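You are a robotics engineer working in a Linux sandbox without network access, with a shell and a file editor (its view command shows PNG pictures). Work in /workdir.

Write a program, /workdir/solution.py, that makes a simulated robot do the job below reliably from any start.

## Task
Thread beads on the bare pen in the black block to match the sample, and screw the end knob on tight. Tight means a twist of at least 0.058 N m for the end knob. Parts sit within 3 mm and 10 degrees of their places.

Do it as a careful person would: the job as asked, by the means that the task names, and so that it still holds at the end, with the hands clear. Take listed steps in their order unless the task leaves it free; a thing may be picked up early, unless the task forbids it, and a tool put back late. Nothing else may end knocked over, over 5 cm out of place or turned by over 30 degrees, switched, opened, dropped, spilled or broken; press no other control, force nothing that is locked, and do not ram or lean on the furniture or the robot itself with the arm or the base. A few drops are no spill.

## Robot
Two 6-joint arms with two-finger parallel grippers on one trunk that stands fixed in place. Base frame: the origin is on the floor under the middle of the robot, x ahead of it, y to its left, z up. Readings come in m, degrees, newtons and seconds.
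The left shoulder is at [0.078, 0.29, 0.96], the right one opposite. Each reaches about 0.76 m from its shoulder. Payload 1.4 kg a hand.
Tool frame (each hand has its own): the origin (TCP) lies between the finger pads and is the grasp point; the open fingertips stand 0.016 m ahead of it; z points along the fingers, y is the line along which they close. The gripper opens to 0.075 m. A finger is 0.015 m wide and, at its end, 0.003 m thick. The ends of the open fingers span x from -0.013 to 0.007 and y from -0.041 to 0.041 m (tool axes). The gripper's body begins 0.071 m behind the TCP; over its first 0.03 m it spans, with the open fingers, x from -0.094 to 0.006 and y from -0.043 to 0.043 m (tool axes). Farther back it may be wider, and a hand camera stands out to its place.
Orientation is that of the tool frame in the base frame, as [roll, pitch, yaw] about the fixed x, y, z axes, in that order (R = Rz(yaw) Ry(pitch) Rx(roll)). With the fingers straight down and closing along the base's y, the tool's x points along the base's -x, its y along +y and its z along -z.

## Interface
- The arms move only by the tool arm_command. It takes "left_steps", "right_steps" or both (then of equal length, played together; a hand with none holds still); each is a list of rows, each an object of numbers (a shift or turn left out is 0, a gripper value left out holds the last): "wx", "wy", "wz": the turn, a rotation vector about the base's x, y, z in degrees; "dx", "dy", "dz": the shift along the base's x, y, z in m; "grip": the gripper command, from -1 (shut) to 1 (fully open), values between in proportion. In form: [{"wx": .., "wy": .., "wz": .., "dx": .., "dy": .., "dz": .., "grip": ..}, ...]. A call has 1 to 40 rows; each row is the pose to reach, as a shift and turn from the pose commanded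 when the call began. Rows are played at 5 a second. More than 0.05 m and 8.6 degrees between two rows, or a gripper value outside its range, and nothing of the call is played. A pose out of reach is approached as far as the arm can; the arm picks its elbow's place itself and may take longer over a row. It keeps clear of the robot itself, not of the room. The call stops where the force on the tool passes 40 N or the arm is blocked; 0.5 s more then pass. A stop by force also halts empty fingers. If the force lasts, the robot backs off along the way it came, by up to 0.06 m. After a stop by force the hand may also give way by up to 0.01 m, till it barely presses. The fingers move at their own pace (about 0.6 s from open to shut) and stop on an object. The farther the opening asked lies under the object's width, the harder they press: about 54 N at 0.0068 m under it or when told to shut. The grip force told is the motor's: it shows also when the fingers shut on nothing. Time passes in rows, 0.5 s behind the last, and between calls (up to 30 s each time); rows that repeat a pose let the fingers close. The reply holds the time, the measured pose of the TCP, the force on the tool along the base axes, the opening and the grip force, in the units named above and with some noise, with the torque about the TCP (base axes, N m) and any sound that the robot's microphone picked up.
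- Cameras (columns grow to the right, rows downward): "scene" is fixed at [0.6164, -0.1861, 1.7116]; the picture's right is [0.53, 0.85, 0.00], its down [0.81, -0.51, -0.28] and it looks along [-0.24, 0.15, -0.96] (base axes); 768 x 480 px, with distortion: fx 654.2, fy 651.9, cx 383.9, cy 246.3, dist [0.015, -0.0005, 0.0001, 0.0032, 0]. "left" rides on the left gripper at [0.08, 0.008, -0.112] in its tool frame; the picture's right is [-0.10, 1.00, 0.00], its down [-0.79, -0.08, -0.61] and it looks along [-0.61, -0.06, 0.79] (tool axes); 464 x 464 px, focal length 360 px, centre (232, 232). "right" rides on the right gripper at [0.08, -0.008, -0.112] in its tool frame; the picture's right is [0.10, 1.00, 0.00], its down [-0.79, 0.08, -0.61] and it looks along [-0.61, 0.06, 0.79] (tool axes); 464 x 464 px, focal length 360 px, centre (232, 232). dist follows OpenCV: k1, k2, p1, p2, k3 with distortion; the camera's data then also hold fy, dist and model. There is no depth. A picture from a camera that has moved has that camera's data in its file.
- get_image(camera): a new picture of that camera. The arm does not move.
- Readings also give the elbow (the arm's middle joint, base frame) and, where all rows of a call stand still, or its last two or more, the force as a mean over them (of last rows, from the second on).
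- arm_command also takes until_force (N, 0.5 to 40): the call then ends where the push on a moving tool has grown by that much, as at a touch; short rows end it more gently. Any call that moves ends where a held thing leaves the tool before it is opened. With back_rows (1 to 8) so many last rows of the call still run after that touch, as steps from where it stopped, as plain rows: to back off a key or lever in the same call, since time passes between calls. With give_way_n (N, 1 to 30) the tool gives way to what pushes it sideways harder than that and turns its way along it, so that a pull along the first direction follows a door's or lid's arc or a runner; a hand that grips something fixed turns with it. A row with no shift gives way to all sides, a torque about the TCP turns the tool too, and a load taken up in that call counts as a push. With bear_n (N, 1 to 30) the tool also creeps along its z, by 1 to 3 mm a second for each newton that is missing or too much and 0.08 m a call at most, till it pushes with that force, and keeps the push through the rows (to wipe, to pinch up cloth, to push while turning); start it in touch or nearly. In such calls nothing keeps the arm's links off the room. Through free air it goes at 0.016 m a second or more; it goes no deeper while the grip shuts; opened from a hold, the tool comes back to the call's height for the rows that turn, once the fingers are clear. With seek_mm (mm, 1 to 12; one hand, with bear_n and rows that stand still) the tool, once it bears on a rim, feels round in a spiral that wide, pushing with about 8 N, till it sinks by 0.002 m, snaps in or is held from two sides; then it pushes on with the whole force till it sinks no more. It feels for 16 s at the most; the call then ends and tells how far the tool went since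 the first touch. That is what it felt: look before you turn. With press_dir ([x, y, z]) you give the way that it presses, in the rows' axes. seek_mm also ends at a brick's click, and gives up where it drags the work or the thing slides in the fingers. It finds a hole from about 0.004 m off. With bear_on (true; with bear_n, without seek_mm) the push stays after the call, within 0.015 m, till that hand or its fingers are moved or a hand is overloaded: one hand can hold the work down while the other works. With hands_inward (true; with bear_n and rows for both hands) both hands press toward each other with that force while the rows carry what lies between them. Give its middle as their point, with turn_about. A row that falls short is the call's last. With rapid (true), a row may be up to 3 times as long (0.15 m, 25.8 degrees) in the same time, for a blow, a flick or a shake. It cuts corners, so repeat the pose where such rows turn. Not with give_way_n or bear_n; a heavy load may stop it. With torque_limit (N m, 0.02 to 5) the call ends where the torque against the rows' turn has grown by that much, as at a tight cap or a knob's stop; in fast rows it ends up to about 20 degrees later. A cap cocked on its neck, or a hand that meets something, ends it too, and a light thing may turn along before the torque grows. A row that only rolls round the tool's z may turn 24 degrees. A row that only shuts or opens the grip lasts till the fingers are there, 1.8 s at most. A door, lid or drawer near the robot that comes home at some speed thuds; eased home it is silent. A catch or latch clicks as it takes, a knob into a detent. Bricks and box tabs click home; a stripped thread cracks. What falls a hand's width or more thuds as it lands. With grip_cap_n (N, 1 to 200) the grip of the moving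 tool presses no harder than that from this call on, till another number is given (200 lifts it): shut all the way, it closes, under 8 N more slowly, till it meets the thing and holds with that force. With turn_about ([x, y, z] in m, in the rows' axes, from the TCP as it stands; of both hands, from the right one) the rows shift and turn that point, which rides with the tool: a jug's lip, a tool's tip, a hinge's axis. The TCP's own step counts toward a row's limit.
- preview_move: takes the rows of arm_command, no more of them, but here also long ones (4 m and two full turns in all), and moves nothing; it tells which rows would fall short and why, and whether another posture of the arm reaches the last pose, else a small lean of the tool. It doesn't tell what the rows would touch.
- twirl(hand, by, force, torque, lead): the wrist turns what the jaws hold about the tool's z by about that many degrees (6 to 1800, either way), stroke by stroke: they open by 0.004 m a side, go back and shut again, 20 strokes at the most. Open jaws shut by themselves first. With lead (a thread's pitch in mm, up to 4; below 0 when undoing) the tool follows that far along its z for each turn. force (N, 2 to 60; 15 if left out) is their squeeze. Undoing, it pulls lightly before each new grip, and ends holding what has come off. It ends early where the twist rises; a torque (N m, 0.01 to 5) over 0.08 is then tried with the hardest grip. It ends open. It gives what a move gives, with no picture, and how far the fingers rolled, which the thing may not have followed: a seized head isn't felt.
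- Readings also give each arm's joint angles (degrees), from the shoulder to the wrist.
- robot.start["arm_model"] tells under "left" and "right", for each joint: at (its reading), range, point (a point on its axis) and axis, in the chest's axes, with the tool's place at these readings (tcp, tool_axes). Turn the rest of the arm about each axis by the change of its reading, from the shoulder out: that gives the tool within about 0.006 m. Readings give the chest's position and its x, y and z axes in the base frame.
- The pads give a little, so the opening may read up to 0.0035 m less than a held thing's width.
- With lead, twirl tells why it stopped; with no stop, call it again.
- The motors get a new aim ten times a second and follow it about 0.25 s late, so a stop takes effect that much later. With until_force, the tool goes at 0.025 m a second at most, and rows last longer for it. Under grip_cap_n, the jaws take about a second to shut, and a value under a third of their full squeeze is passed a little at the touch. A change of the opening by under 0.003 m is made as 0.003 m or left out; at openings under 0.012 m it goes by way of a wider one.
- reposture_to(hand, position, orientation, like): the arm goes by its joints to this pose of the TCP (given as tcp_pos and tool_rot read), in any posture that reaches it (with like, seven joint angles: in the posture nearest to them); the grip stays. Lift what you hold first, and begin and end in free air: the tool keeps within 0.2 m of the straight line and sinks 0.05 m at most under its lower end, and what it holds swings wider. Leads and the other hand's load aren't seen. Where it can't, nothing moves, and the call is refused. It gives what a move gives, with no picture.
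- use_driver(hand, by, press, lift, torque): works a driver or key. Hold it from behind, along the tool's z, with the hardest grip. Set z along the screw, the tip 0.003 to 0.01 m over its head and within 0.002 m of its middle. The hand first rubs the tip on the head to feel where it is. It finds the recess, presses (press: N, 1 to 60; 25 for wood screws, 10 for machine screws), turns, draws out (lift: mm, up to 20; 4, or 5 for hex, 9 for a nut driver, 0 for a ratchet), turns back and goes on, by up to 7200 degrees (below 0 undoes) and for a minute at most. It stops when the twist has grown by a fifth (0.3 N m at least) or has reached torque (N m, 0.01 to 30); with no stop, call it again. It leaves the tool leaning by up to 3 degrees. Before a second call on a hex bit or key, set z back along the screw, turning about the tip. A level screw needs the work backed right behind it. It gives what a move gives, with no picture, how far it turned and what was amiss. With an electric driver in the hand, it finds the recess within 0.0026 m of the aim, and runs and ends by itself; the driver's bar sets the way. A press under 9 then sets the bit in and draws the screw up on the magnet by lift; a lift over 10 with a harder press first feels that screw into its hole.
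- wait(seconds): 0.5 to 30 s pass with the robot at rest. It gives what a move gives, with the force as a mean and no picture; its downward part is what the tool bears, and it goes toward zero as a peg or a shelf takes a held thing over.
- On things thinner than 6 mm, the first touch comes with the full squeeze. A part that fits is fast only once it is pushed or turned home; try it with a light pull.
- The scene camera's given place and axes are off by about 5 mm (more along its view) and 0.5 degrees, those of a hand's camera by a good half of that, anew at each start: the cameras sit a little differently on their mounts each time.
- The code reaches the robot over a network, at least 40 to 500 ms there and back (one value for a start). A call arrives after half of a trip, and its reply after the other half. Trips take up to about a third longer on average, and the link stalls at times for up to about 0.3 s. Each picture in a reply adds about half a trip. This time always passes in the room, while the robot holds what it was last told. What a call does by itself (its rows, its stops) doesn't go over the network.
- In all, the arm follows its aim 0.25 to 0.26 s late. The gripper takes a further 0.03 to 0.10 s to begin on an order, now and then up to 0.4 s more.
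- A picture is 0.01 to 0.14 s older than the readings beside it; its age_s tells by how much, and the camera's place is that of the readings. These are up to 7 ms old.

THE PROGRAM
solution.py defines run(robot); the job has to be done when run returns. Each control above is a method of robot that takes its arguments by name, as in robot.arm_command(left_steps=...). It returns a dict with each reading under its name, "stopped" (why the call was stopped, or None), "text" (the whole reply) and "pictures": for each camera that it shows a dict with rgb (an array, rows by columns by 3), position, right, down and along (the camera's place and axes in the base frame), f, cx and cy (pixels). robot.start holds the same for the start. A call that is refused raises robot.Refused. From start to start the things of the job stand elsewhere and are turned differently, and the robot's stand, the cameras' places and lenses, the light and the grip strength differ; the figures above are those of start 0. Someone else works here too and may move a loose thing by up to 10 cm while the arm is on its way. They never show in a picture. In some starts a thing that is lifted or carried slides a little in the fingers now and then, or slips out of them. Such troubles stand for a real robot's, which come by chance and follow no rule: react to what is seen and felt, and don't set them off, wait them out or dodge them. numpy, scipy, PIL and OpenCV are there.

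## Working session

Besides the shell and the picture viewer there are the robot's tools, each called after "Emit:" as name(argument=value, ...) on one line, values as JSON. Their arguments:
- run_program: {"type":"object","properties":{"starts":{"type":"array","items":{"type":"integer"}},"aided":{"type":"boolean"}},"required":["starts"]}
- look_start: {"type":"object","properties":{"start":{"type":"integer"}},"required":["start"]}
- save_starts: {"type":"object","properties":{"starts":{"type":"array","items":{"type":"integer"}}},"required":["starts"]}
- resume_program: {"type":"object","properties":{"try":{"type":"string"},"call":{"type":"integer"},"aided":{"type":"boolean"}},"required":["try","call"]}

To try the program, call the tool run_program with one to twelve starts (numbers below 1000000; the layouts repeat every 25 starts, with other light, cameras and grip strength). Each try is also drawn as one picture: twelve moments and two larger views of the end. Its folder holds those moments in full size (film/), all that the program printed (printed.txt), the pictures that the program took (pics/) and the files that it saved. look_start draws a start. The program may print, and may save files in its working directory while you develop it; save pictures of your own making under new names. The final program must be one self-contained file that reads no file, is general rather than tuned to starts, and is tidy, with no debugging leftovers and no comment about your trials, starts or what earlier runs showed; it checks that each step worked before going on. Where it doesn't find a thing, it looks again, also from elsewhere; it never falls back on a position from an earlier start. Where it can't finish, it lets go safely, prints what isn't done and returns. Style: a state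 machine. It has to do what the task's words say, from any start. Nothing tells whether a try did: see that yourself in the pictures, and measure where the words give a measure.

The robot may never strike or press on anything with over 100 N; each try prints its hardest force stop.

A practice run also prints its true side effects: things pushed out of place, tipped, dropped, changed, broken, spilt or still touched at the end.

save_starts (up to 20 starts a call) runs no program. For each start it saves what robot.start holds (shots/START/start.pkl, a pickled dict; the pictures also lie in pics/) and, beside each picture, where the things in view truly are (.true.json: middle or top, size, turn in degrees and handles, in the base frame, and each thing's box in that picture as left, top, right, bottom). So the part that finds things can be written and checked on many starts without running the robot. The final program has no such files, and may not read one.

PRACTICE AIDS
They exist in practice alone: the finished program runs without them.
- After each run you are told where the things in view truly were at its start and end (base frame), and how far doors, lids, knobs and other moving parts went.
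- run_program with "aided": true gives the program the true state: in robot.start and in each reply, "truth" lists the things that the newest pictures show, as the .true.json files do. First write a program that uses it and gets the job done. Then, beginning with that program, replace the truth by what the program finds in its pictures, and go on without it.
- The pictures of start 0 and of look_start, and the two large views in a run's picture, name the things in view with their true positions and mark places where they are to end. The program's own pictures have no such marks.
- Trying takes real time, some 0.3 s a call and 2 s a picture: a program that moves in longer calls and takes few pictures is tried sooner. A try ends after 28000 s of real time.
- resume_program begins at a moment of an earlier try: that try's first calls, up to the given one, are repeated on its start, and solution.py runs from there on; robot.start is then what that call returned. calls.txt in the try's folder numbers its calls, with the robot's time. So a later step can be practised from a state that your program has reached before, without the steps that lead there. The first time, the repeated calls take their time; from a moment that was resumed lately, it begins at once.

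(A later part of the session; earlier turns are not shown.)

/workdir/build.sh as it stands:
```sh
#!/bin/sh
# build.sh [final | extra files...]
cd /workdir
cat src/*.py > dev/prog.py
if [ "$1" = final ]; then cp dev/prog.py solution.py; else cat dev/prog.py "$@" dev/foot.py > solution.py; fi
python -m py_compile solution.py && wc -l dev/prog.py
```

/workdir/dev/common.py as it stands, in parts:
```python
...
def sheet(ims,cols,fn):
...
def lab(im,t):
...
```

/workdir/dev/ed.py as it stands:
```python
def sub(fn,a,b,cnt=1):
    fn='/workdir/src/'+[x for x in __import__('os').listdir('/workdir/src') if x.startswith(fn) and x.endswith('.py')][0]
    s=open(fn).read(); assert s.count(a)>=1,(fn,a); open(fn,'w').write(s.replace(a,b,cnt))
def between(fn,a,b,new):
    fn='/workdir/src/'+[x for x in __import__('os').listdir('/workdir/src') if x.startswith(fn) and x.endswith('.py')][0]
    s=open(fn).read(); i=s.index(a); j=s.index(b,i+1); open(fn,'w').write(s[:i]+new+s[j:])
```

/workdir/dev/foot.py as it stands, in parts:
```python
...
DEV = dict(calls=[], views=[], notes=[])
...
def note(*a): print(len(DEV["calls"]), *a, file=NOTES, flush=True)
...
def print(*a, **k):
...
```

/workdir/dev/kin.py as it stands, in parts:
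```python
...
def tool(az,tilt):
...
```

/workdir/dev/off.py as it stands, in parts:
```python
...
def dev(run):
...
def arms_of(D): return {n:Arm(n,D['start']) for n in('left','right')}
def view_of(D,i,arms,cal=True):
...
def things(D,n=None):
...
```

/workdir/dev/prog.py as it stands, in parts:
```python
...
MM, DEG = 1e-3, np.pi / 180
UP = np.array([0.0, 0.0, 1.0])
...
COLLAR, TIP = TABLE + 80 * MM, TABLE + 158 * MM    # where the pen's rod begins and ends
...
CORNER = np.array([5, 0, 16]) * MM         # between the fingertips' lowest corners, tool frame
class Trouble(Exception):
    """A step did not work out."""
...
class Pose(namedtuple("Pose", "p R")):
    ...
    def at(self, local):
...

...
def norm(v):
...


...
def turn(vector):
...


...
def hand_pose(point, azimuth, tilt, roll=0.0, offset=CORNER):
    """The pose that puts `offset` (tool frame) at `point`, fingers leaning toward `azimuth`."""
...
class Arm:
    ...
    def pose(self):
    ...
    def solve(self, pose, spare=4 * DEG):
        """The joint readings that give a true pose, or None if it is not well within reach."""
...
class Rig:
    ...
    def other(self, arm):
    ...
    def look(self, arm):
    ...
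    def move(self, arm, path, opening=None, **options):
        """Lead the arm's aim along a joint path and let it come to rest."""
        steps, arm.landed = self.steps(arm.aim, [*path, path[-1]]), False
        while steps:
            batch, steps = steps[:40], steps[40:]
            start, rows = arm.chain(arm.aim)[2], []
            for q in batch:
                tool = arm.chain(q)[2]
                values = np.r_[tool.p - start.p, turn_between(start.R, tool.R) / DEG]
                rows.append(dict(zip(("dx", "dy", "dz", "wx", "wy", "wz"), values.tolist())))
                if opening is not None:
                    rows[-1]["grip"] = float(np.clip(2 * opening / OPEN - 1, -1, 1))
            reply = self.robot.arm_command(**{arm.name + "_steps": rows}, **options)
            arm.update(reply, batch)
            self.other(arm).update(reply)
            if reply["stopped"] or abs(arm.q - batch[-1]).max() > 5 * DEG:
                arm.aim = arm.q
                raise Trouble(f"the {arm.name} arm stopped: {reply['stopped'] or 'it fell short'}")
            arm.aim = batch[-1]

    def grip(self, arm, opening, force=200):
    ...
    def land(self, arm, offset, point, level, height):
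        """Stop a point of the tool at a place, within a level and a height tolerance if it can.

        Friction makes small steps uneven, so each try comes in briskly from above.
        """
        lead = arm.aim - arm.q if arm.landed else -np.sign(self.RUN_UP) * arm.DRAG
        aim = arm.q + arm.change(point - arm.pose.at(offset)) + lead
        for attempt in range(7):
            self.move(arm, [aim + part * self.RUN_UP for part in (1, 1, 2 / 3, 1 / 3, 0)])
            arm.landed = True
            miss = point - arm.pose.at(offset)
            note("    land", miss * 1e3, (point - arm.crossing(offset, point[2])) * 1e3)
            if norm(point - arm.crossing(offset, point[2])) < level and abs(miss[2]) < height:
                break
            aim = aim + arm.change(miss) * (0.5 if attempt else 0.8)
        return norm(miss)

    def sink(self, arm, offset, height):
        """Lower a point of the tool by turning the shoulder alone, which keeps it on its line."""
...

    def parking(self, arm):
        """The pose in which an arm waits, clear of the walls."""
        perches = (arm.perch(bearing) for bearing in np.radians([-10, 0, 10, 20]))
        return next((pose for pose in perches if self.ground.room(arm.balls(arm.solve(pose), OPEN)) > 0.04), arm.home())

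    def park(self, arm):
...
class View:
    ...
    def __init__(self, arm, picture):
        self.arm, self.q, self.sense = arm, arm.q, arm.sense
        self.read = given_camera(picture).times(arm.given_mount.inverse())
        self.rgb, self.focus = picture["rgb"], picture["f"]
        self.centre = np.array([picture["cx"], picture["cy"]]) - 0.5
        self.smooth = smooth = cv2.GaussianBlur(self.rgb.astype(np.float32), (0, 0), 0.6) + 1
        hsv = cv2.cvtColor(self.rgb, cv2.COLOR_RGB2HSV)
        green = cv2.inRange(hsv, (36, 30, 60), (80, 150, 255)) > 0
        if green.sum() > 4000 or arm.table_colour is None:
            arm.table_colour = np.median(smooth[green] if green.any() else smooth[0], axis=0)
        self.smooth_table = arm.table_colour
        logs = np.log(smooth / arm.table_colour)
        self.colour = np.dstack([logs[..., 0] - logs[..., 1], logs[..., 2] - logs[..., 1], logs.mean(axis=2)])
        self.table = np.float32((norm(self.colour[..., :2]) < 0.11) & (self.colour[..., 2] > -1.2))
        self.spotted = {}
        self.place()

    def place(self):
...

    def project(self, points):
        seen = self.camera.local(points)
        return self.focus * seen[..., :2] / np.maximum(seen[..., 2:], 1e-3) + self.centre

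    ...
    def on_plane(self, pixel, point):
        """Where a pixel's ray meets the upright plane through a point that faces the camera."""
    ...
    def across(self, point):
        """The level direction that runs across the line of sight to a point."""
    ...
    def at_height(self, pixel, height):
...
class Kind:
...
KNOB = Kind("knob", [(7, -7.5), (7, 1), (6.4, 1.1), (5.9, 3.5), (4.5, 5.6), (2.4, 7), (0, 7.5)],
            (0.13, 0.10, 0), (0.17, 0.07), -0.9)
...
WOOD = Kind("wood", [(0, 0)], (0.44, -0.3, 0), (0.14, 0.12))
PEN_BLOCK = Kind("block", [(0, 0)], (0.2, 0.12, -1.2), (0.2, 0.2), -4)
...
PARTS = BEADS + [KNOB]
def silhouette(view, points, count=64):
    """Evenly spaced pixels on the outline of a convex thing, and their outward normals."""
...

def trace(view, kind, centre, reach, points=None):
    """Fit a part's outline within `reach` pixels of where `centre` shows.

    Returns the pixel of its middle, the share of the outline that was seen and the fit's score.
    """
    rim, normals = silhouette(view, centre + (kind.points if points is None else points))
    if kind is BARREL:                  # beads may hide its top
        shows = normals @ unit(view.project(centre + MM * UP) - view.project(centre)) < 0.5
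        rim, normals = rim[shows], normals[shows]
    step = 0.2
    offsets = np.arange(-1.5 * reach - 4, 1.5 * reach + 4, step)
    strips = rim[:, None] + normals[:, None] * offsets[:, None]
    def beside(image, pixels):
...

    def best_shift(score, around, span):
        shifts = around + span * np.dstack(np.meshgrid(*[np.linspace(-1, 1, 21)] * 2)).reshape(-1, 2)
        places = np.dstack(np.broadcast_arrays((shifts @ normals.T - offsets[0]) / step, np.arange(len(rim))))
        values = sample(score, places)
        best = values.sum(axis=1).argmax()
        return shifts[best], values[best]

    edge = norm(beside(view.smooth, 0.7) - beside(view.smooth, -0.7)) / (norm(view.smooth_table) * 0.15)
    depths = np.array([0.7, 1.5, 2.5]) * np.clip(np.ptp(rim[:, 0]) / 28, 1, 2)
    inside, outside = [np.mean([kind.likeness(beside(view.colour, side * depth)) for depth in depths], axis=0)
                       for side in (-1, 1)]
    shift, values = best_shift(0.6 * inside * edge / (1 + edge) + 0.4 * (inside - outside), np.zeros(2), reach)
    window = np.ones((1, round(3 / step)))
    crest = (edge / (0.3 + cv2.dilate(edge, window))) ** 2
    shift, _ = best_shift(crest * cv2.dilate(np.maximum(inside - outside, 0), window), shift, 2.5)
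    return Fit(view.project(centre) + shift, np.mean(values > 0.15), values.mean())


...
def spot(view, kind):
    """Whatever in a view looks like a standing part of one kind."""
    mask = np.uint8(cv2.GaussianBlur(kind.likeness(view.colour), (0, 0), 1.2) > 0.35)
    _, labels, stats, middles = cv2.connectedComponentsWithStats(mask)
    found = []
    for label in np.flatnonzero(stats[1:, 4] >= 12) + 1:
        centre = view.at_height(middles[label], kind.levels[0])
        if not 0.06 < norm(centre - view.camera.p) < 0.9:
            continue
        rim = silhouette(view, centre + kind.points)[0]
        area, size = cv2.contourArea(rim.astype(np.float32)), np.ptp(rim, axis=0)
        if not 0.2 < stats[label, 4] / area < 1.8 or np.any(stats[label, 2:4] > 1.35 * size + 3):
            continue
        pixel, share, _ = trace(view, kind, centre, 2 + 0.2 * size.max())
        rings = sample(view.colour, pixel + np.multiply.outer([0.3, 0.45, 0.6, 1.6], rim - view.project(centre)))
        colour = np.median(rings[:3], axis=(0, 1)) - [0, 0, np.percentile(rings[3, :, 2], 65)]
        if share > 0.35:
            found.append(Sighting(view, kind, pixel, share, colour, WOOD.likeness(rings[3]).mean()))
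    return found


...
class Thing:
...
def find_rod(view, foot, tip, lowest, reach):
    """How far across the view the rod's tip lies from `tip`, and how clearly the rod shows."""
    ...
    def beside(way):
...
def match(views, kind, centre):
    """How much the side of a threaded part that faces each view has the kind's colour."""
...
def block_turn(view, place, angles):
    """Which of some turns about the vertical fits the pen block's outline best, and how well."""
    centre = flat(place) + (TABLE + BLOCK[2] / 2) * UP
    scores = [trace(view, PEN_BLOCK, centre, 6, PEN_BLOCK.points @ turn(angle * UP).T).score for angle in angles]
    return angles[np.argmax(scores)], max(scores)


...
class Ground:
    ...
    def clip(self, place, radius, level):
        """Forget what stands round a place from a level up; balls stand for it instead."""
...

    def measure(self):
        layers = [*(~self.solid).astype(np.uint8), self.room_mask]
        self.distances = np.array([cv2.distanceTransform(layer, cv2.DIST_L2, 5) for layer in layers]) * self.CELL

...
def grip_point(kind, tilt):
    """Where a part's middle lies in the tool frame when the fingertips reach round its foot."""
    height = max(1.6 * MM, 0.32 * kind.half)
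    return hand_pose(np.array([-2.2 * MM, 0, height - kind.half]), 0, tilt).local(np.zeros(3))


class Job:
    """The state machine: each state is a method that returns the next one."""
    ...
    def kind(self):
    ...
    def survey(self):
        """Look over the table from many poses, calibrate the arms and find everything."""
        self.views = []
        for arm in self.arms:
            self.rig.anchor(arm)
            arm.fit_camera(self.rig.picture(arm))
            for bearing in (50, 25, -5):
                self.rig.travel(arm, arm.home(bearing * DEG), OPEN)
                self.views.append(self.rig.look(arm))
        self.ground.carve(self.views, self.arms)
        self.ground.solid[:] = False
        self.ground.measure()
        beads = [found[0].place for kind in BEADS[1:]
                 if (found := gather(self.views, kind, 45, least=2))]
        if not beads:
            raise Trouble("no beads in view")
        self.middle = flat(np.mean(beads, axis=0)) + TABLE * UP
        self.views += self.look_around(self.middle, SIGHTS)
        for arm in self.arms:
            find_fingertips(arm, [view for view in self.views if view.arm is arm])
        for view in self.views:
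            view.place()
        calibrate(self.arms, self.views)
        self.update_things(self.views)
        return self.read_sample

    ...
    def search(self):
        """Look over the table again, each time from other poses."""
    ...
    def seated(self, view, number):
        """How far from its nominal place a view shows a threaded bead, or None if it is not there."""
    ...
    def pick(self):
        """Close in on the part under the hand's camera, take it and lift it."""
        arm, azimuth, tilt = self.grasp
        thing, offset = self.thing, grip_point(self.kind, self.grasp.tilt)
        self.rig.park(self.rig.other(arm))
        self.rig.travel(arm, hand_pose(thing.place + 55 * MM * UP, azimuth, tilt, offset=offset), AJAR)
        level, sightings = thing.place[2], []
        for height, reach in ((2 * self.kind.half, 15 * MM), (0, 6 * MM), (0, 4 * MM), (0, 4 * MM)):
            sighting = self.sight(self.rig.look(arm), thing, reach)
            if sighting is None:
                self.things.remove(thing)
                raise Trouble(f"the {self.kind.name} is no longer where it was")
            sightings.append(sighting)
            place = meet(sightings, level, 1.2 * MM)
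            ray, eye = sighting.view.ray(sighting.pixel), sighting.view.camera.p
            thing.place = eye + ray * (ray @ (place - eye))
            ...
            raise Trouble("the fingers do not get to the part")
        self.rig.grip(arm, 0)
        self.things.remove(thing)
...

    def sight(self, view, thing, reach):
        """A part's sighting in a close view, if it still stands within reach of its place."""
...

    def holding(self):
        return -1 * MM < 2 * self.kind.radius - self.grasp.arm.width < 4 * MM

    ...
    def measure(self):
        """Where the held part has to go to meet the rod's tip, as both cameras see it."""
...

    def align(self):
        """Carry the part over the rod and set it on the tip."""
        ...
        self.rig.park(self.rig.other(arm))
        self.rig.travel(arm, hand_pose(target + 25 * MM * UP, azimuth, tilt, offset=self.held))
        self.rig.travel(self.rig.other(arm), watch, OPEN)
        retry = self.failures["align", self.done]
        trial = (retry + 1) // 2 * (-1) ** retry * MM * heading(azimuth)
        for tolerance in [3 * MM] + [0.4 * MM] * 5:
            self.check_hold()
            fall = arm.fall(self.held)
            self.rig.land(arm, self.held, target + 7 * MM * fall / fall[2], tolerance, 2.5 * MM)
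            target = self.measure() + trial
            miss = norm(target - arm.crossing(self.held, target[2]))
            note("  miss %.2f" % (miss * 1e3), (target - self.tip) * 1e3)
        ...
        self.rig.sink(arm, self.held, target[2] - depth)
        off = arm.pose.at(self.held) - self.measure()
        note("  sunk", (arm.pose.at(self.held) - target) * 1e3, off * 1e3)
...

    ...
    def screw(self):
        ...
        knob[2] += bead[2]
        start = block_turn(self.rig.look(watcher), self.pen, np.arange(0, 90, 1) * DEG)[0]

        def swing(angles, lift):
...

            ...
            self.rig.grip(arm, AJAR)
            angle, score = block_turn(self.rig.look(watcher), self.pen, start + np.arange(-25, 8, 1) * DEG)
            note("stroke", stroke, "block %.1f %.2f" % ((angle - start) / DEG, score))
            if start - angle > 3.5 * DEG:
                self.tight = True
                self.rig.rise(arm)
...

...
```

View /workdir/dev/a.png

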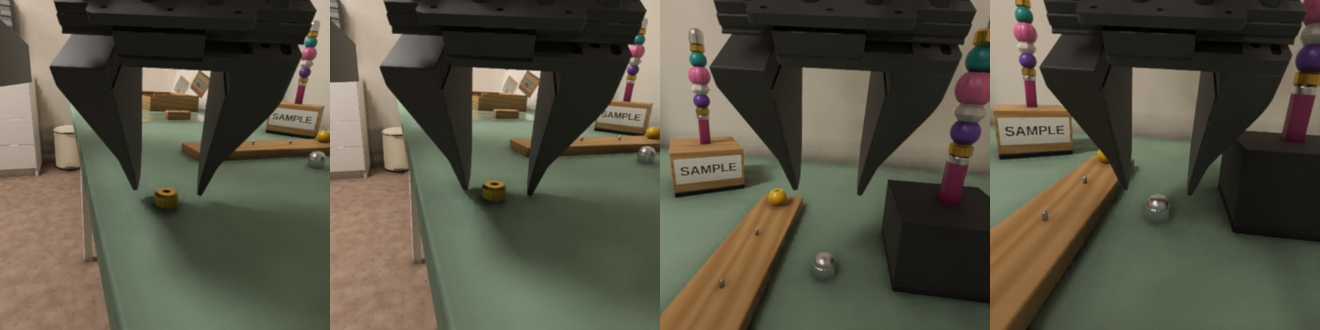

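```bash
cd /workdir/dev; cat > e3.py <<'EOF'
from ed import *
sub('c','''            if reply["stopped"] or abs(arm.q - batch[-1]).max() > 5 * DEG:
                arm.aim = arm.q
                raise Trouble(f"the {arm.name} arm stopped: {reply['stopped'] or 'it fell short'}")
            arm.aim = batch[-1]
''','''            arm.aim = arm.q if reply["stopped"] else batch[-1]
            if reply["stopped"] or abs(arm.q - arm.aim).max() > 5 * DEG:
                raise Trouble(f"the {arm.name} arm stopped: {reply['stopped'] or 'it fell short'}")
''')
sub('c','''        return norm(miss)

''','''
    def hover(self, arm, offset, point, height, tolerance):
        """Stop at a height over a place, so that sinking leads to it."""
        fall = arm.fall(offset)
        self.land(arm, offset, point + height * fall / fall[2], tolerance, 2.5 * MM)

''')
sub('c','''    def parking(self, arm):''','''    def touch_down(self, arm):
        """Sink until the fingertips rest lightly on what is under them, and return its height."""
        for _ in range(5):
            before = arm.pose.at(CORNER)[2]
            self.sink(arm, CORNER, before - 8 * MM)
            note("    touch %.1f %.1f" % (before * 1e3, arm.pose.at(CORNER)[2] * 1e3), DEV['calls'][-1][2][arm.name + '_contact_force'])
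            if arm.pose.at(CORNER)[2] > before - 1.5 * MM:
                return arm.pose.at(CORNER)[2]
        raise Trouble("the fingertips do not meet the table")

    def parking(self, arm):''')
between('g','        level, sightings = thing.place[2], []','        self.rig.grip(arm, 0)','''        self.sight(15 * MM)
        self.rig.hover(arm, offset, thing.place, 4 * MM, 2.5 * MM)
        thing.place[2] = self.rig.touch_down(arm) + self.kind.half
        self.sight(8 * MM)
        for _ in range(3):
            self.rig.land(arm, offset, thing.place, 1.3 * MM, 0.9 * MM)
            self.sight(3 * MM)
            if norm(thing.place - arm.pose.at(offset)) < 2.2 * MM:
                break
        else:
            raise Trouble("the fingers do not get to the part")
''')
between('g','    def sight(self, view, thing, reach):','    def holding','''    def sight(self, reach):
        """Correct the chosen part's place by a close view, if it still stands within reach of it."""
        view, thing = self.rig.look(self.grasp.arm), self.thing
        for pixels in (view.pixels(reach, thing.place), 3):
            fit = trace(view, thing.kind, thing.place, pixels)
            thing.place = view.at_height(fit.pixel, thing.place[2])
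        note("  sight", view.id, thing.kind.name, thing.place * 1e3, "%.2f %.2f" % (fit.share, match([view], thing.kind, thing.place)))
        if fit.share < 0.25 or match([view], thing.kind, thing.place) < 0.25 * (thing.kind is not KNOB):
            self.things.remove(thing)
            raise Trouble(f"the {self.kind.name} is no longer where it was")

''')
sub('g','hand_pose(np.array([-2.2 * MM, 0,','hand_pose(np.array([-1.5 * MM, 0,')
# measure
between('g','    def measure(self):','    def align(self):','''    def measure(self, plate):
        """Where the held part has to go to sit on the rod's tip, as both cameras see it.

        The plate is the watching camera's picture from before the part came down.
        """
        arm = self.grasp.arm
        part, sides, offsets = arm.pose.at(self.held), [], []
        bounds = [1, arm.width / 2 + 0.2 * MM, 1]
        points = np.clip(self.kind.points @ arm.pose.R, np.negative(bounds), bounds) @ arm.pose.R.T
        near_top = TIP - self.seat < 20 * MM
        for view in (self.rig.look(arm), self.rig.look(plate.arm)):
            if view.arm is arm:
                fit = trace(view, self.kind, part, view.pixels(3 * MM, part), points)
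            else:
                fit = trace(view, self.kind, part, view.pixels(5 * MM, part), changed=view.changed(plate))
            shift, side = view.on_plane(fit.pixel, part) - part, view.across(self.tip)
            bead = self.seated(view, self.done - 1) if near_top else None
            guess, reach = (0, 9 * MM) if bead is None else (bead @ side, 2 * MM)
            rod, clear = find_rod(view, self.foot, self.tip + guess * side, self.seat + 2 * MM, reach)
            note("  ", view.id, "part", 1e3 * shift, "%.2f" % fit.share, "rod %.1f %.3f" % ((guess + rod) * 1e3, clear))
            DEV.setdefault("fits", []).append(dict(view=view.id, plate=plate.id, own=view.arm is arm, part=part, points=points, kind=self.kind.name, tip=self.tip, seat=self.seat, shift=shift, done=self.done))
            if fit.share > 0.2:
                self.shifts[view.arm] = shift
            shift = self.shifts.get(view.arm)
            if shift is None or (clear < 0.01 and bead is None):
                raise Trouble(f"the {view.arm.name} camera does not show the {self.kind.name} over the rod")
            sides.append(side[:2])
            offsets.append(guess + rod * (clear > 0.01) - shift @ side)
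        target = self.tip + np.r_[np.linalg.solve(sides, offsets), self.kind.half]
        bead = self.seated(plate, self.done - 1) if near_top else None
        if bead is not None:
            rest = self.rest(self.done - 1)
            target[2] += plate.on_plane(plate.project(rest + bead), target)[2] - rest[2] - shift[2]
        return target

''')
sub('g','''hand_pose(target + 25 * MM * UP, azimuth''','''hand_pose(self.tip + 40 * MM * UP, azimuth''')
sub('g','''        retry = self.failures["align", self.done]
''','''        plate, retry = self.rig.look(self.rig.other(arm)), self.failures["align", self.done]
''')
sub('g','''            fall = arm.fall(self.held)
            self.rig.land(arm, self.held, target + 7 * MM * fall / fall[2], tolerance, 2.5 * MM)
            target = self.measure() + trial
''','''            self.rig.hover(arm, self.held, target, 7 * MM, tolerance)
            target = self.measure(plate) + trial
''')
sub('g','- self.measure()','- self.measure(plate)')
sub('g','''        for arm in self.arms:
            for far, beside''','''        for arm in self.arms:
            self.rig.park(self.rig.other(arm))
            for far, beside''')
sub('g','''                    views.append(self.rig.look(arm))
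            self.rig.park(arm)
        return views''','''                    views.append(self.rig.look(arm))
        return views''')
# view
sub('d','''    def project(self, points):''','''    def changed(self, earlier):
        """How surely each pixel differs from an earlier picture that was taken from the same pose."""
        return np.clip(norm(np.log(self.smooth / earlier.smooth)) / 0.06 - 1, 0, 1)

    def project(self, points):''')
sub('d','def trace(view, kind, centre, reach, points=None):','def trace(view, kind, centre, reach, points=None, changed=None):')
sub('d','''    inside, outside = [np.mean([kind.likeness(beside(view.colour, side * depth)) for depth in depths], axis=0)
                       for side in (-1, 1)]
''','''
    def likeness(depth):
        return kind.likeness(beside(view.colour, depth)) * (1 if changed is None else beside(changed, depth))

    inside, outside = [np.mean([likeness(side * depth) for depth in depths], axis=0) for side in (-1, 1)]
''')
# screw stop rule
sub('g','''        start = block_turn(self.rig.look(watcher), self.pen, np.arange(0, 90, 1) * DEG)[0]
''','''        turns = [block_turn(self.rig.look(watcher), self.pen, np.arange(0, 90) * DEG)]
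''')
between('g','            angle, score = block_turn','                self.tight = True','''            turns.append(block_turn(self.rig.look(watcher), self.pen, turns[-1] + np.arange(-25, 8) * DEG))
            note("stroke", stroke, "block %.1f" % ((turns[-1] - turns[0]) / DEG))
            if np.median(turns[-5:-1]) - turns[-1] > 5.5 * DEG:
''')
sub('d','''    return angles[np.argmax(scores)], max(scores)''','''    return angles[np.argmax(scores)]''')
sub('d','''outline best, and how well."""''','''outline best."""''')
EOF
python e3.py; cat > x_noscrew.py <<'EOF'

def screw(self): return self.finish
Job.screw = screw
EOF
cd ..; ./build.sh dev/x_noscrew.py
```

```text
1437 dev/prog.py
```

Emit:
run_program(starts=[106,108,101,103,120], aided=true)

```text
start 106: the program ran to its end; ended at 828 s after 336 calls; force stops 0; side effects: none; picture: runs/030_start106/film.png
truly, at the start (base frame, m): gold spacer bead middle [0.436, 0.107, 0.744], turned 61.0 degrees; purple round bead middle [0.338, 0.128, 0.747], turned 28.0 degrees; white faceted bead middle [0.359, 0.07, 0.745], turned 133.0 degrees; pink melon bead middle [0.411, -0.137, 0.748], turned 125.0 degrees; teal round bead middle [0.314, -0.113, 0.747], turned 179.0 degrees; gold spacer bead middle [0.544, -0.015, 0.744], turned -180.0 degrees; end knob middle [0.353, -0.007, 0.748], turned -10.0 degrees; bare pen middle [0.511, 0.06, 0.822], turned -90.0 degrees; pin board middle [0.479, 0.19, 0.747], turned -90.0 degrees; pen block middle [0.511, 0.06, 0.764], turned -90.0 degrees; pin board middle [0.479, -0.07, 0.747], turned -90.0 degrees; blue faceted bead middle [0.505, -0.07, 0.755], turned -90.0 degrees; sample stand middle [0.525, 0.276, 0.823], turned -95.0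 degrees; yellow round bead middle [0.557, 0.19, 0.757], turned -90.0 degrees; sliding lid middle [0.466, 0.462, 0.749], turned 0.0 degrees
truly, at the end (base frame, m): gold spacer bead middle [0.509, 0.061, 0.824], turned 30.0 degrees; purple round bead middle [0.509, 0.062, 0.835], turned 2.0 degrees; white faceted bead middle [0.509, 0.061, 0.847], turned 110.0 degrees; pink melon bead middle [0.509, 0.062, 0.86], turned 119.0 degrees; teal round bead middle [0.508, 0.062, 0.876], turned 179.0 degrees; gold spacer bead middle [0.508, 0.062, 0.887], turned 148.0 degrees; end knob middle [0.508, 0.063, 0.901], turned -22.0 degrees
sample: gold, purple, white, pink, teal, gold, knob
the gold is on the rod
the purple is on the rod
the white is on the rod
the pink is on the rod
the teal is on the rod
the gold is on the rod
the knob is on the rod
not done: tightening
calls 336 views 124 real 290 cpu 18

start 108: the program ran to its end; ended at 1288 s after 448 calls; force stops 0; side effects: none; picture: runs/030_start108/film.png
truly, at the start (base frame, m): gold spacer bead middle [0.33, -0.266, 0.744], turned -60.0 degrees; purple round bead middle [0.361, -0.303, 0.747], turned 173.0 degrees; white faceted bead middle [0.262, -0.255, 0.745], turned -122.0 degrees; pink melon bead middle [0.336, -0.146, 0.748], turned 110.0 degrees; teal round bead middle [0.2, -0.429, 0.747], turned 66.0 degrees; gold spacer bead middle [0.412, -0.032, 0.744], turned -76.0 degrees; end knob middle [0.286, -0.177, 0.748], turned -48.0 degrees; blue faceted bead middle [0.343, -0.371, 0.755], turned -135.0 degrees; bare pen middle [0.439, -0.284, 0.822], turned -135.0 degrees; pin board middle [0.324, -0.353, 0.747], turned -135.0 degrees; pen block middle [0.439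, -0.284, 0.764], turned -135.0 degrees; pin board middle [0.508, -0.169, 0.747], turned -135.0 degrees; yellow round bead middle [0.564, -0.224, 0.757], turned -135.0 degrees
truly, at the end (base frame, m): gold spacer bead middle [0.438, -0.284, 0.824], turned 36.0 degrees; purple round bead middle [0.438, -0.284, 0.835], turned -124.0 degrees; white faceted bead middle [0.437, -0.285, 0.847], turned 18.0 degrees; pink melon bead middle [0.437, -0.284, 0.86], turned 154.0 degrees; teal round bead middle [0.2, -0.429, 0.747], turned 66.0 degrees; gold spacer bead middle [0.367, -0.086, 0.744], turned -24.0 degrees; end knob middle [0.286, -0.177, 0.748], turned -48.0 degrees; blue faceted bead middle [0.343, -0.371, 0.755], turned -135.0 degrees; pin board middle [0.324, -0.353, 0.747], turned -135.0 degrees; bare pen middle [0.438, -0.284, 0.822], turned -135.0 degrees; pen block middle [0.439, -0.284, 0.764], turned -135.0 degrees; pin board middle [0.508, -0.169, 0.747], turned -135.0 degrees; yellow round bead middle [0.564, -0.224, 0.757], turned -135.0 degrees
read_sample: the sample's beads are not clear
sample: gold, purple, white, pink, teal, gold, knob
pick: the gold is no longer where it was
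pick: the gold is no longer where it was
the gold is on the rod
the purple is on the rod
the white is on the rod
the pink is on the rod
choose: no teal is in view and within reach
choose: no teal is in view and within reach
choose: no teal is in view and within reach
choose: no teal is in view and within reach
choose: no teal is in view and within reach
choose: no teal is in view and within reach
choose: no teal is in view and within reach
not done: teal, gold, knob, tightening
calls 448 views 162 real 398 cpu 41

start 101: the program ran to its end; ended at 3079 s after 1064 calls; force stops 0; side effects: none; picture: runs/030_start101/film.png
truly, at the start (base frame, m): gold spacer bead middle [0.355, 0.029, 0.744], turned 132.0 degrees; purple round bead middle [0.339, -0.129, 0.747], turned -64.0 degrees; white faceted bead middle [0.38, -0.061, 0.745], turned 146.0 degrees; pink melon bead middle [0.601, -0.033, 0.748], turned -105.0 degrees; teal round bead middle [0.446, 0.017, 0.747], turned -159.0 degrees; gold spacer bead middle [0.409, -0.229, 0.744], turned 81.0 degrees; end knob middle [0.678, -0.039, 0.748], turned -51.0 degrees; pin board middle [0.479, 0.09, 0.747], turned -90.0 degrees; bare pen middle [0.511, -0.04, 0.822], turned -90.0 degrees; yellow round bead middle [0.557, 0.09, 0.757], turned -90.0 degrees; pen block middle [0.511, -0.04, 0.764], turned -90.0 degrees; sliding lid middle [0.466, 0.362, 0.749], turned 0.0 degrees; sample stand middle [0.632, 0.181, 0.823], turned -101.0 degrees; pin board middle [0.479, -0.17, 0.747], turned -90.0 degrees
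truly, at the end (base frame, m): gold spacer bead middle [0.512, -0.04, 0.887], turned 148.0 degrees; purple round bead middle [0.512, -0.04, 0.835], turned -65.0 degrees; white faceted bead middle [0.512, -0.04, 0.847], turned 137.0 degrees; pink melon bead middle [0.512, -0.04, 0.86], turned -100.0 degrees; teal round bead middle [0.512, -0.04, 0.876], turned -179.0 degrees; gold spacer bead middle [0.511, -0.041, 0.824], turned 120.0 degrees; end knob middle [0.678, -0.039, 0.748], turned -51.0 degrees
read_sample: the sample's beads are not clear
read_sample: the sample's beads are not clear
sample: gold, purple, white, pink, teal, gold, knob
pick: the gold is no longer where it was
the gold is on the rod
pick: the purple is no longer where it was
the purple is on the rod
pick: the white is no longer where it was
the white is on the rod
pick: the pink is no longer where it was
pick: the pink is no longer where it was
pick: the pink is no longer where it was
align: the part does not line up with the rod
the pink is on the rod
pick: the teal is no longer where it was
the teal is on the rod
pick: the gold is no longer where it was
pick: the gold is no longer where it was
pick: the gold is no longer where it was
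pick: the gold is no longer where it was
pick: the gold is no longer where it was
the gold is on the rod
pick: the knob is no longer where it was
pick: the knob is no longer where it was
pick: the knob is no longer where it was
choose: no knob is in view and within reach
pick: the knob is no longer where it was
pick: the knob is no longer where it was
pick: the knob is no longer where it was
pick: the knob is no longer where it was
not done: knob, tightening
calls 1064 views 368 real 872 cpu 107

start 103: the program ran to its end; ended at 627 s after 228 calls; force stops 0; side effects: none; picture: runs/030_start103/film.png
truly, at the start (base frame, m): gold spacer bead middle [0.586, -0.136, 0.744], turned -146.0 degrees; purple round bead middle [0.538, 0.203, 0.747], turned 83.0 degrees; white faceted bead middle [0.439, -0.036, 0.745], turned 118.0 degrees; pink melon bead middle [0.443, 0.07, 0.748], turned 35.0 degrees; teal round bead middle [0.41, 0.029, 0.747], turned 28.0 degrees; gold spacer bead middle [0.489, -0.034, 0.744], turned 12.0 degrees; end knob middle [0.525, 0.027, 0.748], turned -166.0 degrees; pin board middle [0.416, 0.19, 0.747], turned -45.0 degrees; yellow round bead middle [0.472, 0.245, 0.757], turned -45.0 degrees; bare pen middle [0.531, 0.121, 0.822], turned -45.0 degrees; pen block middle [0.531, 0.121, 0.764], turned -45.0 degrees; sliding lid middle [0.215, 0.373, 0.749], turned 45.0 degrees; sample stand middle [0.475, 0.35, 0.823], turned -49.0 degrees; pin board middle [0.6, 0.006, 0.747], turned -45.0 degrees; blue faceted bead middle [0.619, 0.025, 0.755], turned -45.0 degrees
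truly, at the end (base frame, m): gold spacer bead middle [0.586, -0.136, 0.744], turned -146.0 degrees; purple round bead middle [0.529, 0.121, 0.835], turned 34.0 degrees; white faceted bead middle [0.439, -0.036, 0.745], turned 118.0 degrees; pink melon bead middle [0.443, 0.07, 0.748], turned 35.0 degrees; teal round bead middle [0.41, 0.029, 0.747], turned 28.0 degrees; end knob middle [0.525, 0.027, 0.748], turned -166.0 degrees; pin board middle [0.416, 0.19, 0.747], turned -45.0 degrees; sliding lid middle [0.215, 0.373, 0.749], turned 45.0 degrees; bare pen middle [0.53, 0.121, 0.822], turned -45.0 degrees
sample: gold, purple, white, pink, teal, gold, knob
the gold is on the rod
the purple is on the rod
pick: the white is no longer where it was
pick: the white is no longer where it was
pick: the white is no longer where it was
  !! 219 None ["left hand out of reach, approached as far as the arm can: row 36 (row 36: the arm would meet the robot's body; short by 0.009 m and 1.0 degrees)"]
search: the left arm stopped: it fell short
recover: the left arm stopped: it fell short
recover: the left arm stopped: it fell short
recover: the left arm stopped: it fell short
recover: the left arm stopped: it fell short
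recover: the left arm stopped: it fell short
recover: the left arm stopped: it fell short
recover: the left arm stopped: it fell short
finish: the left arm stopped: it fell short
not done: white, pink, teal, gold, knob, tightening
calls 228 views 76 real 194 cpu 18

start 120: the program ran to its end; ended at 1616 s after 505 calls; force stops 0; side effects: none; picture: runs/030_start120/film.png
truly, at the start (base frame, m): gold spacer bead middle [0.431, -0.081, 0.754], turned -118.0 degrees; purple round bead middle [0.281, 0.049, 0.747], turned 118.0 degrees; white faceted bead middle [0.404, -0.017, 0.745], turned 146.0 degrees; pink melon bead middle [0.285, -0.046, 0.748], turned -10.0 degrees; teal round bead middle [0.327, -0.165, 0.747], turned 99.0 degrees; gold spacer bead middle [0.389, 0.052, 0.744], turned 127.0 degrees; end knob middle [0.534, 0.085, 0.748], turned 165.0 degrees; bare pen middle [0.461, 0.06, 0.822], turned -90.0 degrees; pen block middle [0.461, 0.06, 0.764], turned -90.0 degrees; pin board middle [0.429, 0.19, 0.747], turned -90.0 degrees; pin board middle [0.508, -0.116, 0.747], turned -107.0 degrees; blue faceted bead middle [0.532, -0.124, 0.755], turned -107.0 degrees; sample stand middle [0.431, 0.29, 0.823], turned -59.0 degrees; yellow round bead middle [0.507, 0.19, 0.757], turned -90.0 degrees
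truly, at the end (base frame, m): gold spacer bead middle [0.459, 0.062, 0.887], turned -83.0 degrees; purple round bead middle [0.46, 0.062, 0.835], turned 126.0 degrees; white faceted bead middle [0.46, 0.062, 0.847], turned 139.0 degrees; pink melon bead middle [0.46, 0.062, 0.86], turned -4.0 degrees; teal round bead middle [0.459, 0.062, 0.876], turned 108.0 degrees; gold spacer bead middle [0.46, 0.061, 0.824], turned 113.0 degrees; end knob middle [0.459, 0.062, 0.901], turned -152.0 degrees
sample: gold, purple, white, pink, teal, gold, knob
the gold is on the rod
pick: the purple is no longer where it was
the purple is on the rod
the white is on the rod
the pink is on the rod
the teal is on the rod
pick: the gold is no longer where it was
choose: no gold is in view and within reach
pick: the gold is no longer where it was
the gold is on the rod
pick: the knob is no longer where it was
pick: the knob is no longer where it was
the knob is on the rod
not done: tightening
calls 505 views 178 real 472 cpu 40
```

```bash
cd /workdir/runs; for s in 108 101 103 120; do echo == $s; grep -B6 "no longer" 030_start$s/notes.txt | grep -E "sight|touch" | cut -c1-90 | head -14; done; grep -h stack 030_*/notes.txt | sed 's/np.float32//g; s/np.float64//g'
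```

```text
== 108
104     touch 746.4 742.5 [-2.7, -0.4, 10.7]
105     touch 742.5 742.2 [-8.0, -1.7, 19.3]
106   sight 42 gold [ 331.3 -270.2  746.2] 0.97 0.34
108   sight 43 gold [ 333.6 -269.4  746.2] 0.97 0.16
136   sight 53 gold [417.8 -37.1 744. ] 1.00 0.62
139     touch 745.8 741.2 [-2.3, -1.3, 3.6]
140     touch 741.2 740.4 [-3.4, -3.1, 6.2]
141   sight 54 gold [407.1 -59.6 744.4] 0.00 0.00
== 101
139   sight 55 gold [357.3  27.2 744. ] 1.00 0.38
142     touch 745.9 742.2 [0.0, 0.3, 3.8]
143     touch 742.2 741.6 [-2.5, -1.8, 5.0]
144   sight 56 gold [353.1  23.3 745.6] 1.00 0.22
208   sight 79 purple [ 341.2 -131.1  747. ] 0.86 0.65
211     touch 746.0 741.7 [-3.8, -1.9, 6.2]
212     touch 741.7 741.1 [-5.0, -2.8, 11.9]
213   sight 80 purple [ 330.6 -140.7  748.1] 0.38 0.23
279   sight 102 white [382.3 -63.2 745. ] 1.00 0.65
282     touch 746.4 742.0 [-2.4, -0.8, 5.9]
283     touch 742.0 741.3 [-3.3, -2.2, 8.9]
284   sight 103 white [377.4 -66.1 746.3] 0.30 0.12
351   sight 126 pink [604.2 -36.  748.5] 0.95 0.70
354     touch 747.2 741.6 [2.9, 0.6, 2.1]
== 103
134   sight 50 white [426.8 -34.4 745. ] 1.00 0.68
137     touch 744.2 738.4 [-2.6, 2.8, 3.1]
138     touch 738.4 737.6 [-2.8, 1.9, 5.8]
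139   sight 51 white [428.1 -29.  742.6] 0.30 0.17
173     touch 745.7 740.3 [-1.8, 2.0, 0.4]
174     touch 740.3 738.1 [-1.5, 2.3, 4.7]
175     touch 738.1 737.6 [-3.4, 3.0, 4.6]
176   sight 63 white [426.4 -34.2 742.6] 0.41 0.06
207   sight 74 white [426.5 -32.5 745. ] 0.78 0.68
210     touch 744.6 739.1 [-1.0, -0.4, 4.0]
211     touch 739.1 738.3 [-2.7, -1.9, 6.1]
212   sight 75 white [428.1 -32.2 743.3] 0.44 0.22
== 120
107     touch 746.7 740.7 [-1.6, -1.2, 4.0]
108     touch 740.7 740.0 [-2.0, -3.1, 7.3]
109   sight 41 purple [280.6  42.1 747. ] 0.33 0.32
111   sight 42 purple [279.7  44.5 747. ] 0.34 0.22
273   sight 100 gold [525.9 212.8 744. ] 0.12 0.19
330   sight 121 gold [516.3 201.5 744. ] 0.39 0.00
391   sight 143 knob [534.8  90.  747.5] 0.33 0.37
394     touch 747.7 738.8 [-4.8, 1.8, 1.1]
395     touch 738.8 738.1 [-3.9, 0.7, 3.1]
396   sight 144 knob [532.4 100.3 745.6] 0.20 0.07
427   sight 155 knob [535.1  89.4 747.5] 0.41 0.12
430     touch 747.3 739.2 [-6.5, 3.4, 1.3]
431     touch 739.2 738.4 [0.1, -0.1, 4.4]
432   sight 156 knob [527.1  95.8 745.9] 0.08 0.21
69   stack [('white', (0.01)), ('purple', (0.98)), ('white', (0.87)), ('pink', (1.0)), ('teal', (0.99)), ('gold', (0.86))]
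102   stack [('white', (0.03)), ('purple', (0.97)), ('white', (0.84)), ('pink', (1.0)), ('teal', (0.98)), ('gold', (0.77))]
137   stack [('gold', (0.71)), ('purple', (0.86)), ('white', (0.83)), ('pink', (0.89)), ('teal', (0.79)), ('gold', (0.62))]
65   stack [('gold', (0.77)), ('purple', (0.92)), ('white', (0.99)), ('pink', (0.95)), ('teal', (0.89)), ('gold', (0.77))]
66   stack [('gold', (0.81)), ('purple', (0.98)), ('white', (0.98)), ('pink', (0.99)), ('teal', (0.96)), ('gold', (0.83))]
65   stack [('white', (0.0)), ('purple', (0.97)), ('white', (0.84)), ('pink', (0.99)), ('teal', (0.95)), ('gold', (0.76))]
98   stack [('gold', (0.81)), ('purple', (0.84)), ('white', (0.76)), ('pink', (0.87)), ('teal', (0.78)), ('gold', (0.6))]
68   stack [('gold', (0.8)), ('purple', (0.89)), ('white', (0.92)), ('pink', (0.94)), ('teal', (0.86)), ('gold', (0.72))]
```

```bash
cd /workdir/dev; cat > w10.py <<'EOF'
from off import *
import sys
ims=[]
for arg in sys.argv[1:]:
    if '_' in arg: D=dev(arg); A=arms_of(D); continue
    V=view_of(D,int(arg),A); c=V.project(V.tool.at(CORNER)); x,y=np.int32(c); R=60
    im=cv2.copyMakeBorder(V.rgb,99,99,99,99,0)[99+y-R:99+y+R,99+x-R:99+x+R][::-1,::-1]
    ims.append(lab(cv2.resize(im,(240,240),interpolation=cv2.INTER_CUBIC),arg))
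sheet(ims,6,'a.png')
EOF
python w10.py 030_start108 42 43 54 030_start101 56 80 103 030_start103 51 63 030_start120 41 42 144 156
```

```text
(no output)
```

View /workdir/dev/a.png

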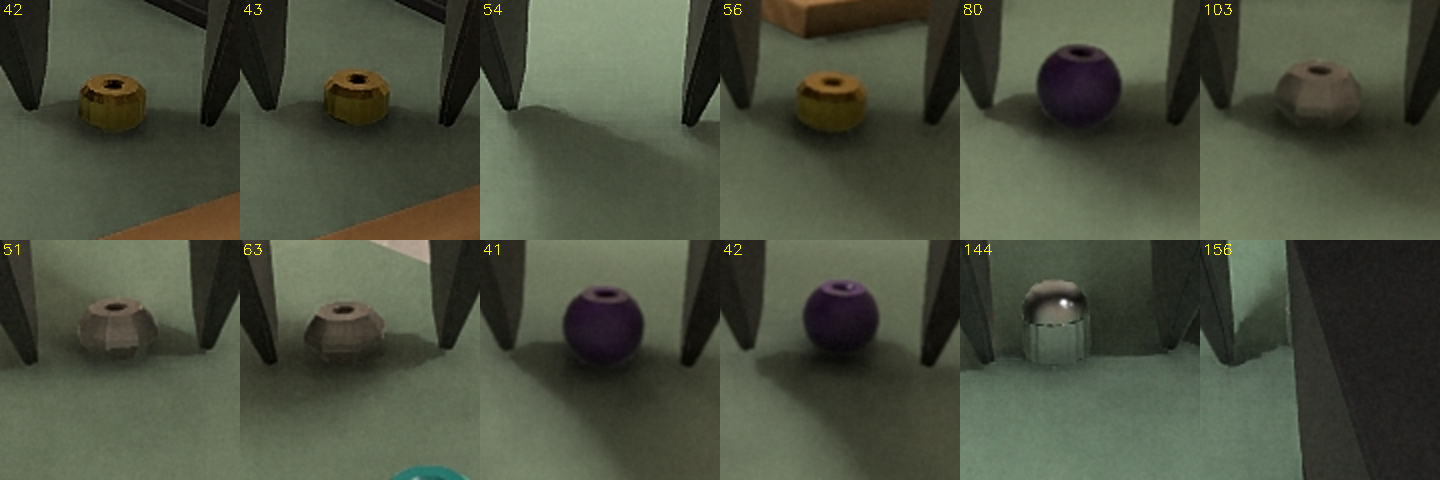

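```bash
cd /workdir/dev; cat > e4.py <<'EOF'
from ed import *
sub('d','def trace(view, kind, centre, reach, points=None, changed=None):','def trace(view, kind, centre, reach, mask=None, points=None):')
sub('d','''    Returns the pixel of its middle,''','''    The mask tells how much each pixel may belong to the part; by default its colour does.
    Returns the pixel of its middle,''')
between('d','    edge = norm(beside(view.smooth, 0.7)','    window = np.ones','''    outer, inner = beside(view.smooth, 0.7), beside(view.smooth, -0.7)
    edge = norm(outer - inner) / (0.05 * norm(outer + inner + view.smooth_table))
    mask = view.mask(kind) if mask is None else mask
    depths = np.array([0.7, 1.5, 2.5]) * np.clip(np.ptp(rim[:, 0]) / 28, 1, 2)
    inside, outside = [np.mean([beside(mask, side * depth) for depth in depths], axis=0) for side in (-1, 1)]
    shift, values = best_shift(0.6 * inside * edge / (1 + edge) + 0.4 * (inside - outside), np.zeros(2), reach)
''')
sub('d','''    def project(self, points):''','''    def mask(self, kind):
        return np.float32(kind.likeness(self.colour))

    def standing(self):
        """How surely each pixel shows something else than the table or a board, lit or in shadow."""
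        return np.float32(np.clip(norm(self.colour[..., :2]) / 0.08 - 1, 0, 1) * (1 - WOOD.likeness(self.colour)))

    def project(self, points):''')
sub('d','''    mask = np.uint8(cv2.GaussianBlur(kind.likeness(view.colour), (0, 0), 1.2) > 0.35)
    _, labels, stats, middles = cv2.connectedComponentsWithStats(mask)''','''    mask = view.mask(kind)
    _, labels, stats, middles = cv2.connectedComponentsWithStats(np.uint8(cv2.GaussianBlur(mask, (0, 0), 1.2) > 0.35))''')
sub('d','2 + 0.2 * size.max())','2 + 0.2 * size.max(), mask)')
sub('d','''    scores = [trace(view, PEN_BLOCK, centre, 6, PEN_BLOCK.points @ turn(angle * UP).T).score for angle in angles]''','''    mask = view.mask(PEN_BLOCK)
    scores = [trace(view, PEN_BLOCK, centre, 6, mask, PEN_BLOCK.points @ turn(angle * UP).T).score for angle in angles]''')
sub('g','part), points)','part), points=points)')
sub('g','changed=view.changed(plate))','view.mask(self.kind) * view.changed(plate))')
EOF
python e4.py; cd ..; ./build.sh; cd dev; cat > w11.py <<'EOF'
from off import *
import re,sys
K={k.name:k for k in PARTS}
def sights(runs):
    for run in runs:
        D=dev(run); A=arms_of(D); n=0
        for l in open(glob.glob(f'/workdir/runs/{run}*/notes.txt')[0]):
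            num=lambda: np.array([float(x) for x in re.search(r'\[(.*?)\]',l).group(1).split()])*MM
            if ' chose ' in l: prev=num(); n=0
            if ' sight ' in l:
                w=l.split(); V=view_of(D,int(w[2]),A); kind=K[w[3]]; p=num()
                c=np.r_[prev[:2],p[2]]
                yield run[-3:],V,kind,c,(15,8,3,3,3)[n]*MM,p,n
                prev=p; n+=1
def fit2(V,kind,c,reach,mask):
    for px in (V.pixels(reach,c),3):
        f=trace(V,kind,c,px,mask); c=V.at_height(f.pixel,c[2])
    return f,c
def tile(V,kind,c,text,R=45,S=150):
    x,y=np.int32(V.project(c)); Z=S/(2*R)
    im=cv2.resize(cv2.copyMakeBorder(V.rgb,199,199,199,199,0)[199+y-R:199+y+R,199+x-R:199+x+R],(S,S),interpolation=cv2.INTER_CUBIC); im=np.uint8(255*(im/255.)**.6)
    for p in silhouette(V,c+kind.points,28)[0]: cv2.circle(im,tuple(np.int32((p-[x-R,y-R]+.5)*Z)),1,(255,0,0),-1)
    return lab(im[::-1,::-1].copy(),text)
if __name__=='__main__':
    rows=[];ims=[]
    for run,V,kind,c,reach,p,n in sights(['030_start%d'%s for s in(106,108,101,103,120)]):
        m=np.maximum(V.standing(),V.mask(kind))
        if kind is KNOB: m=np.maximum(m,.4)
        f,q=fit2(V,kind,c,reach,m); rows.append((kind.name,f.share,f.score,norm(q-p)*1e3))
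        if kind is KNOB or f.share<.8 or norm(q-p)>1.5*MM: ims.append(tile(V,kind,q,'%s:%d %.2f %.2f'%(run[1:],V.id,f.share,f.score)))
    for k in K:
        r=np.array([x[1:] for x in rows if x[0]==k])
        if len(r): print(k,len(r),np.percentile(r[:,0],[0,10,50]),np.percentile(r[:,1],[0,10,50]))
    print(len(ims)); sheet(ims[:60],10,'a.png')
EOF
python w11.py
```

```text
1444 dev/prog.py
gold 50 [0.   0.94 1.  ] [0.   0.43 0.54]
purple 24 [0.86 1.   1.  ] [0.39 0.58 0.65]
white 23 [0.78 0.82 0.94] [0.37 0.43 0.56]
pink 22 [0.2  0.35 0.99] [0.17 0.22 0.52]
teal 14 [0.83 0.98 1.  ] [0.41 0.52 0.61]
knob 26 [0.14 0.21 0.36] [0.06 0.09 0.17]
45
```

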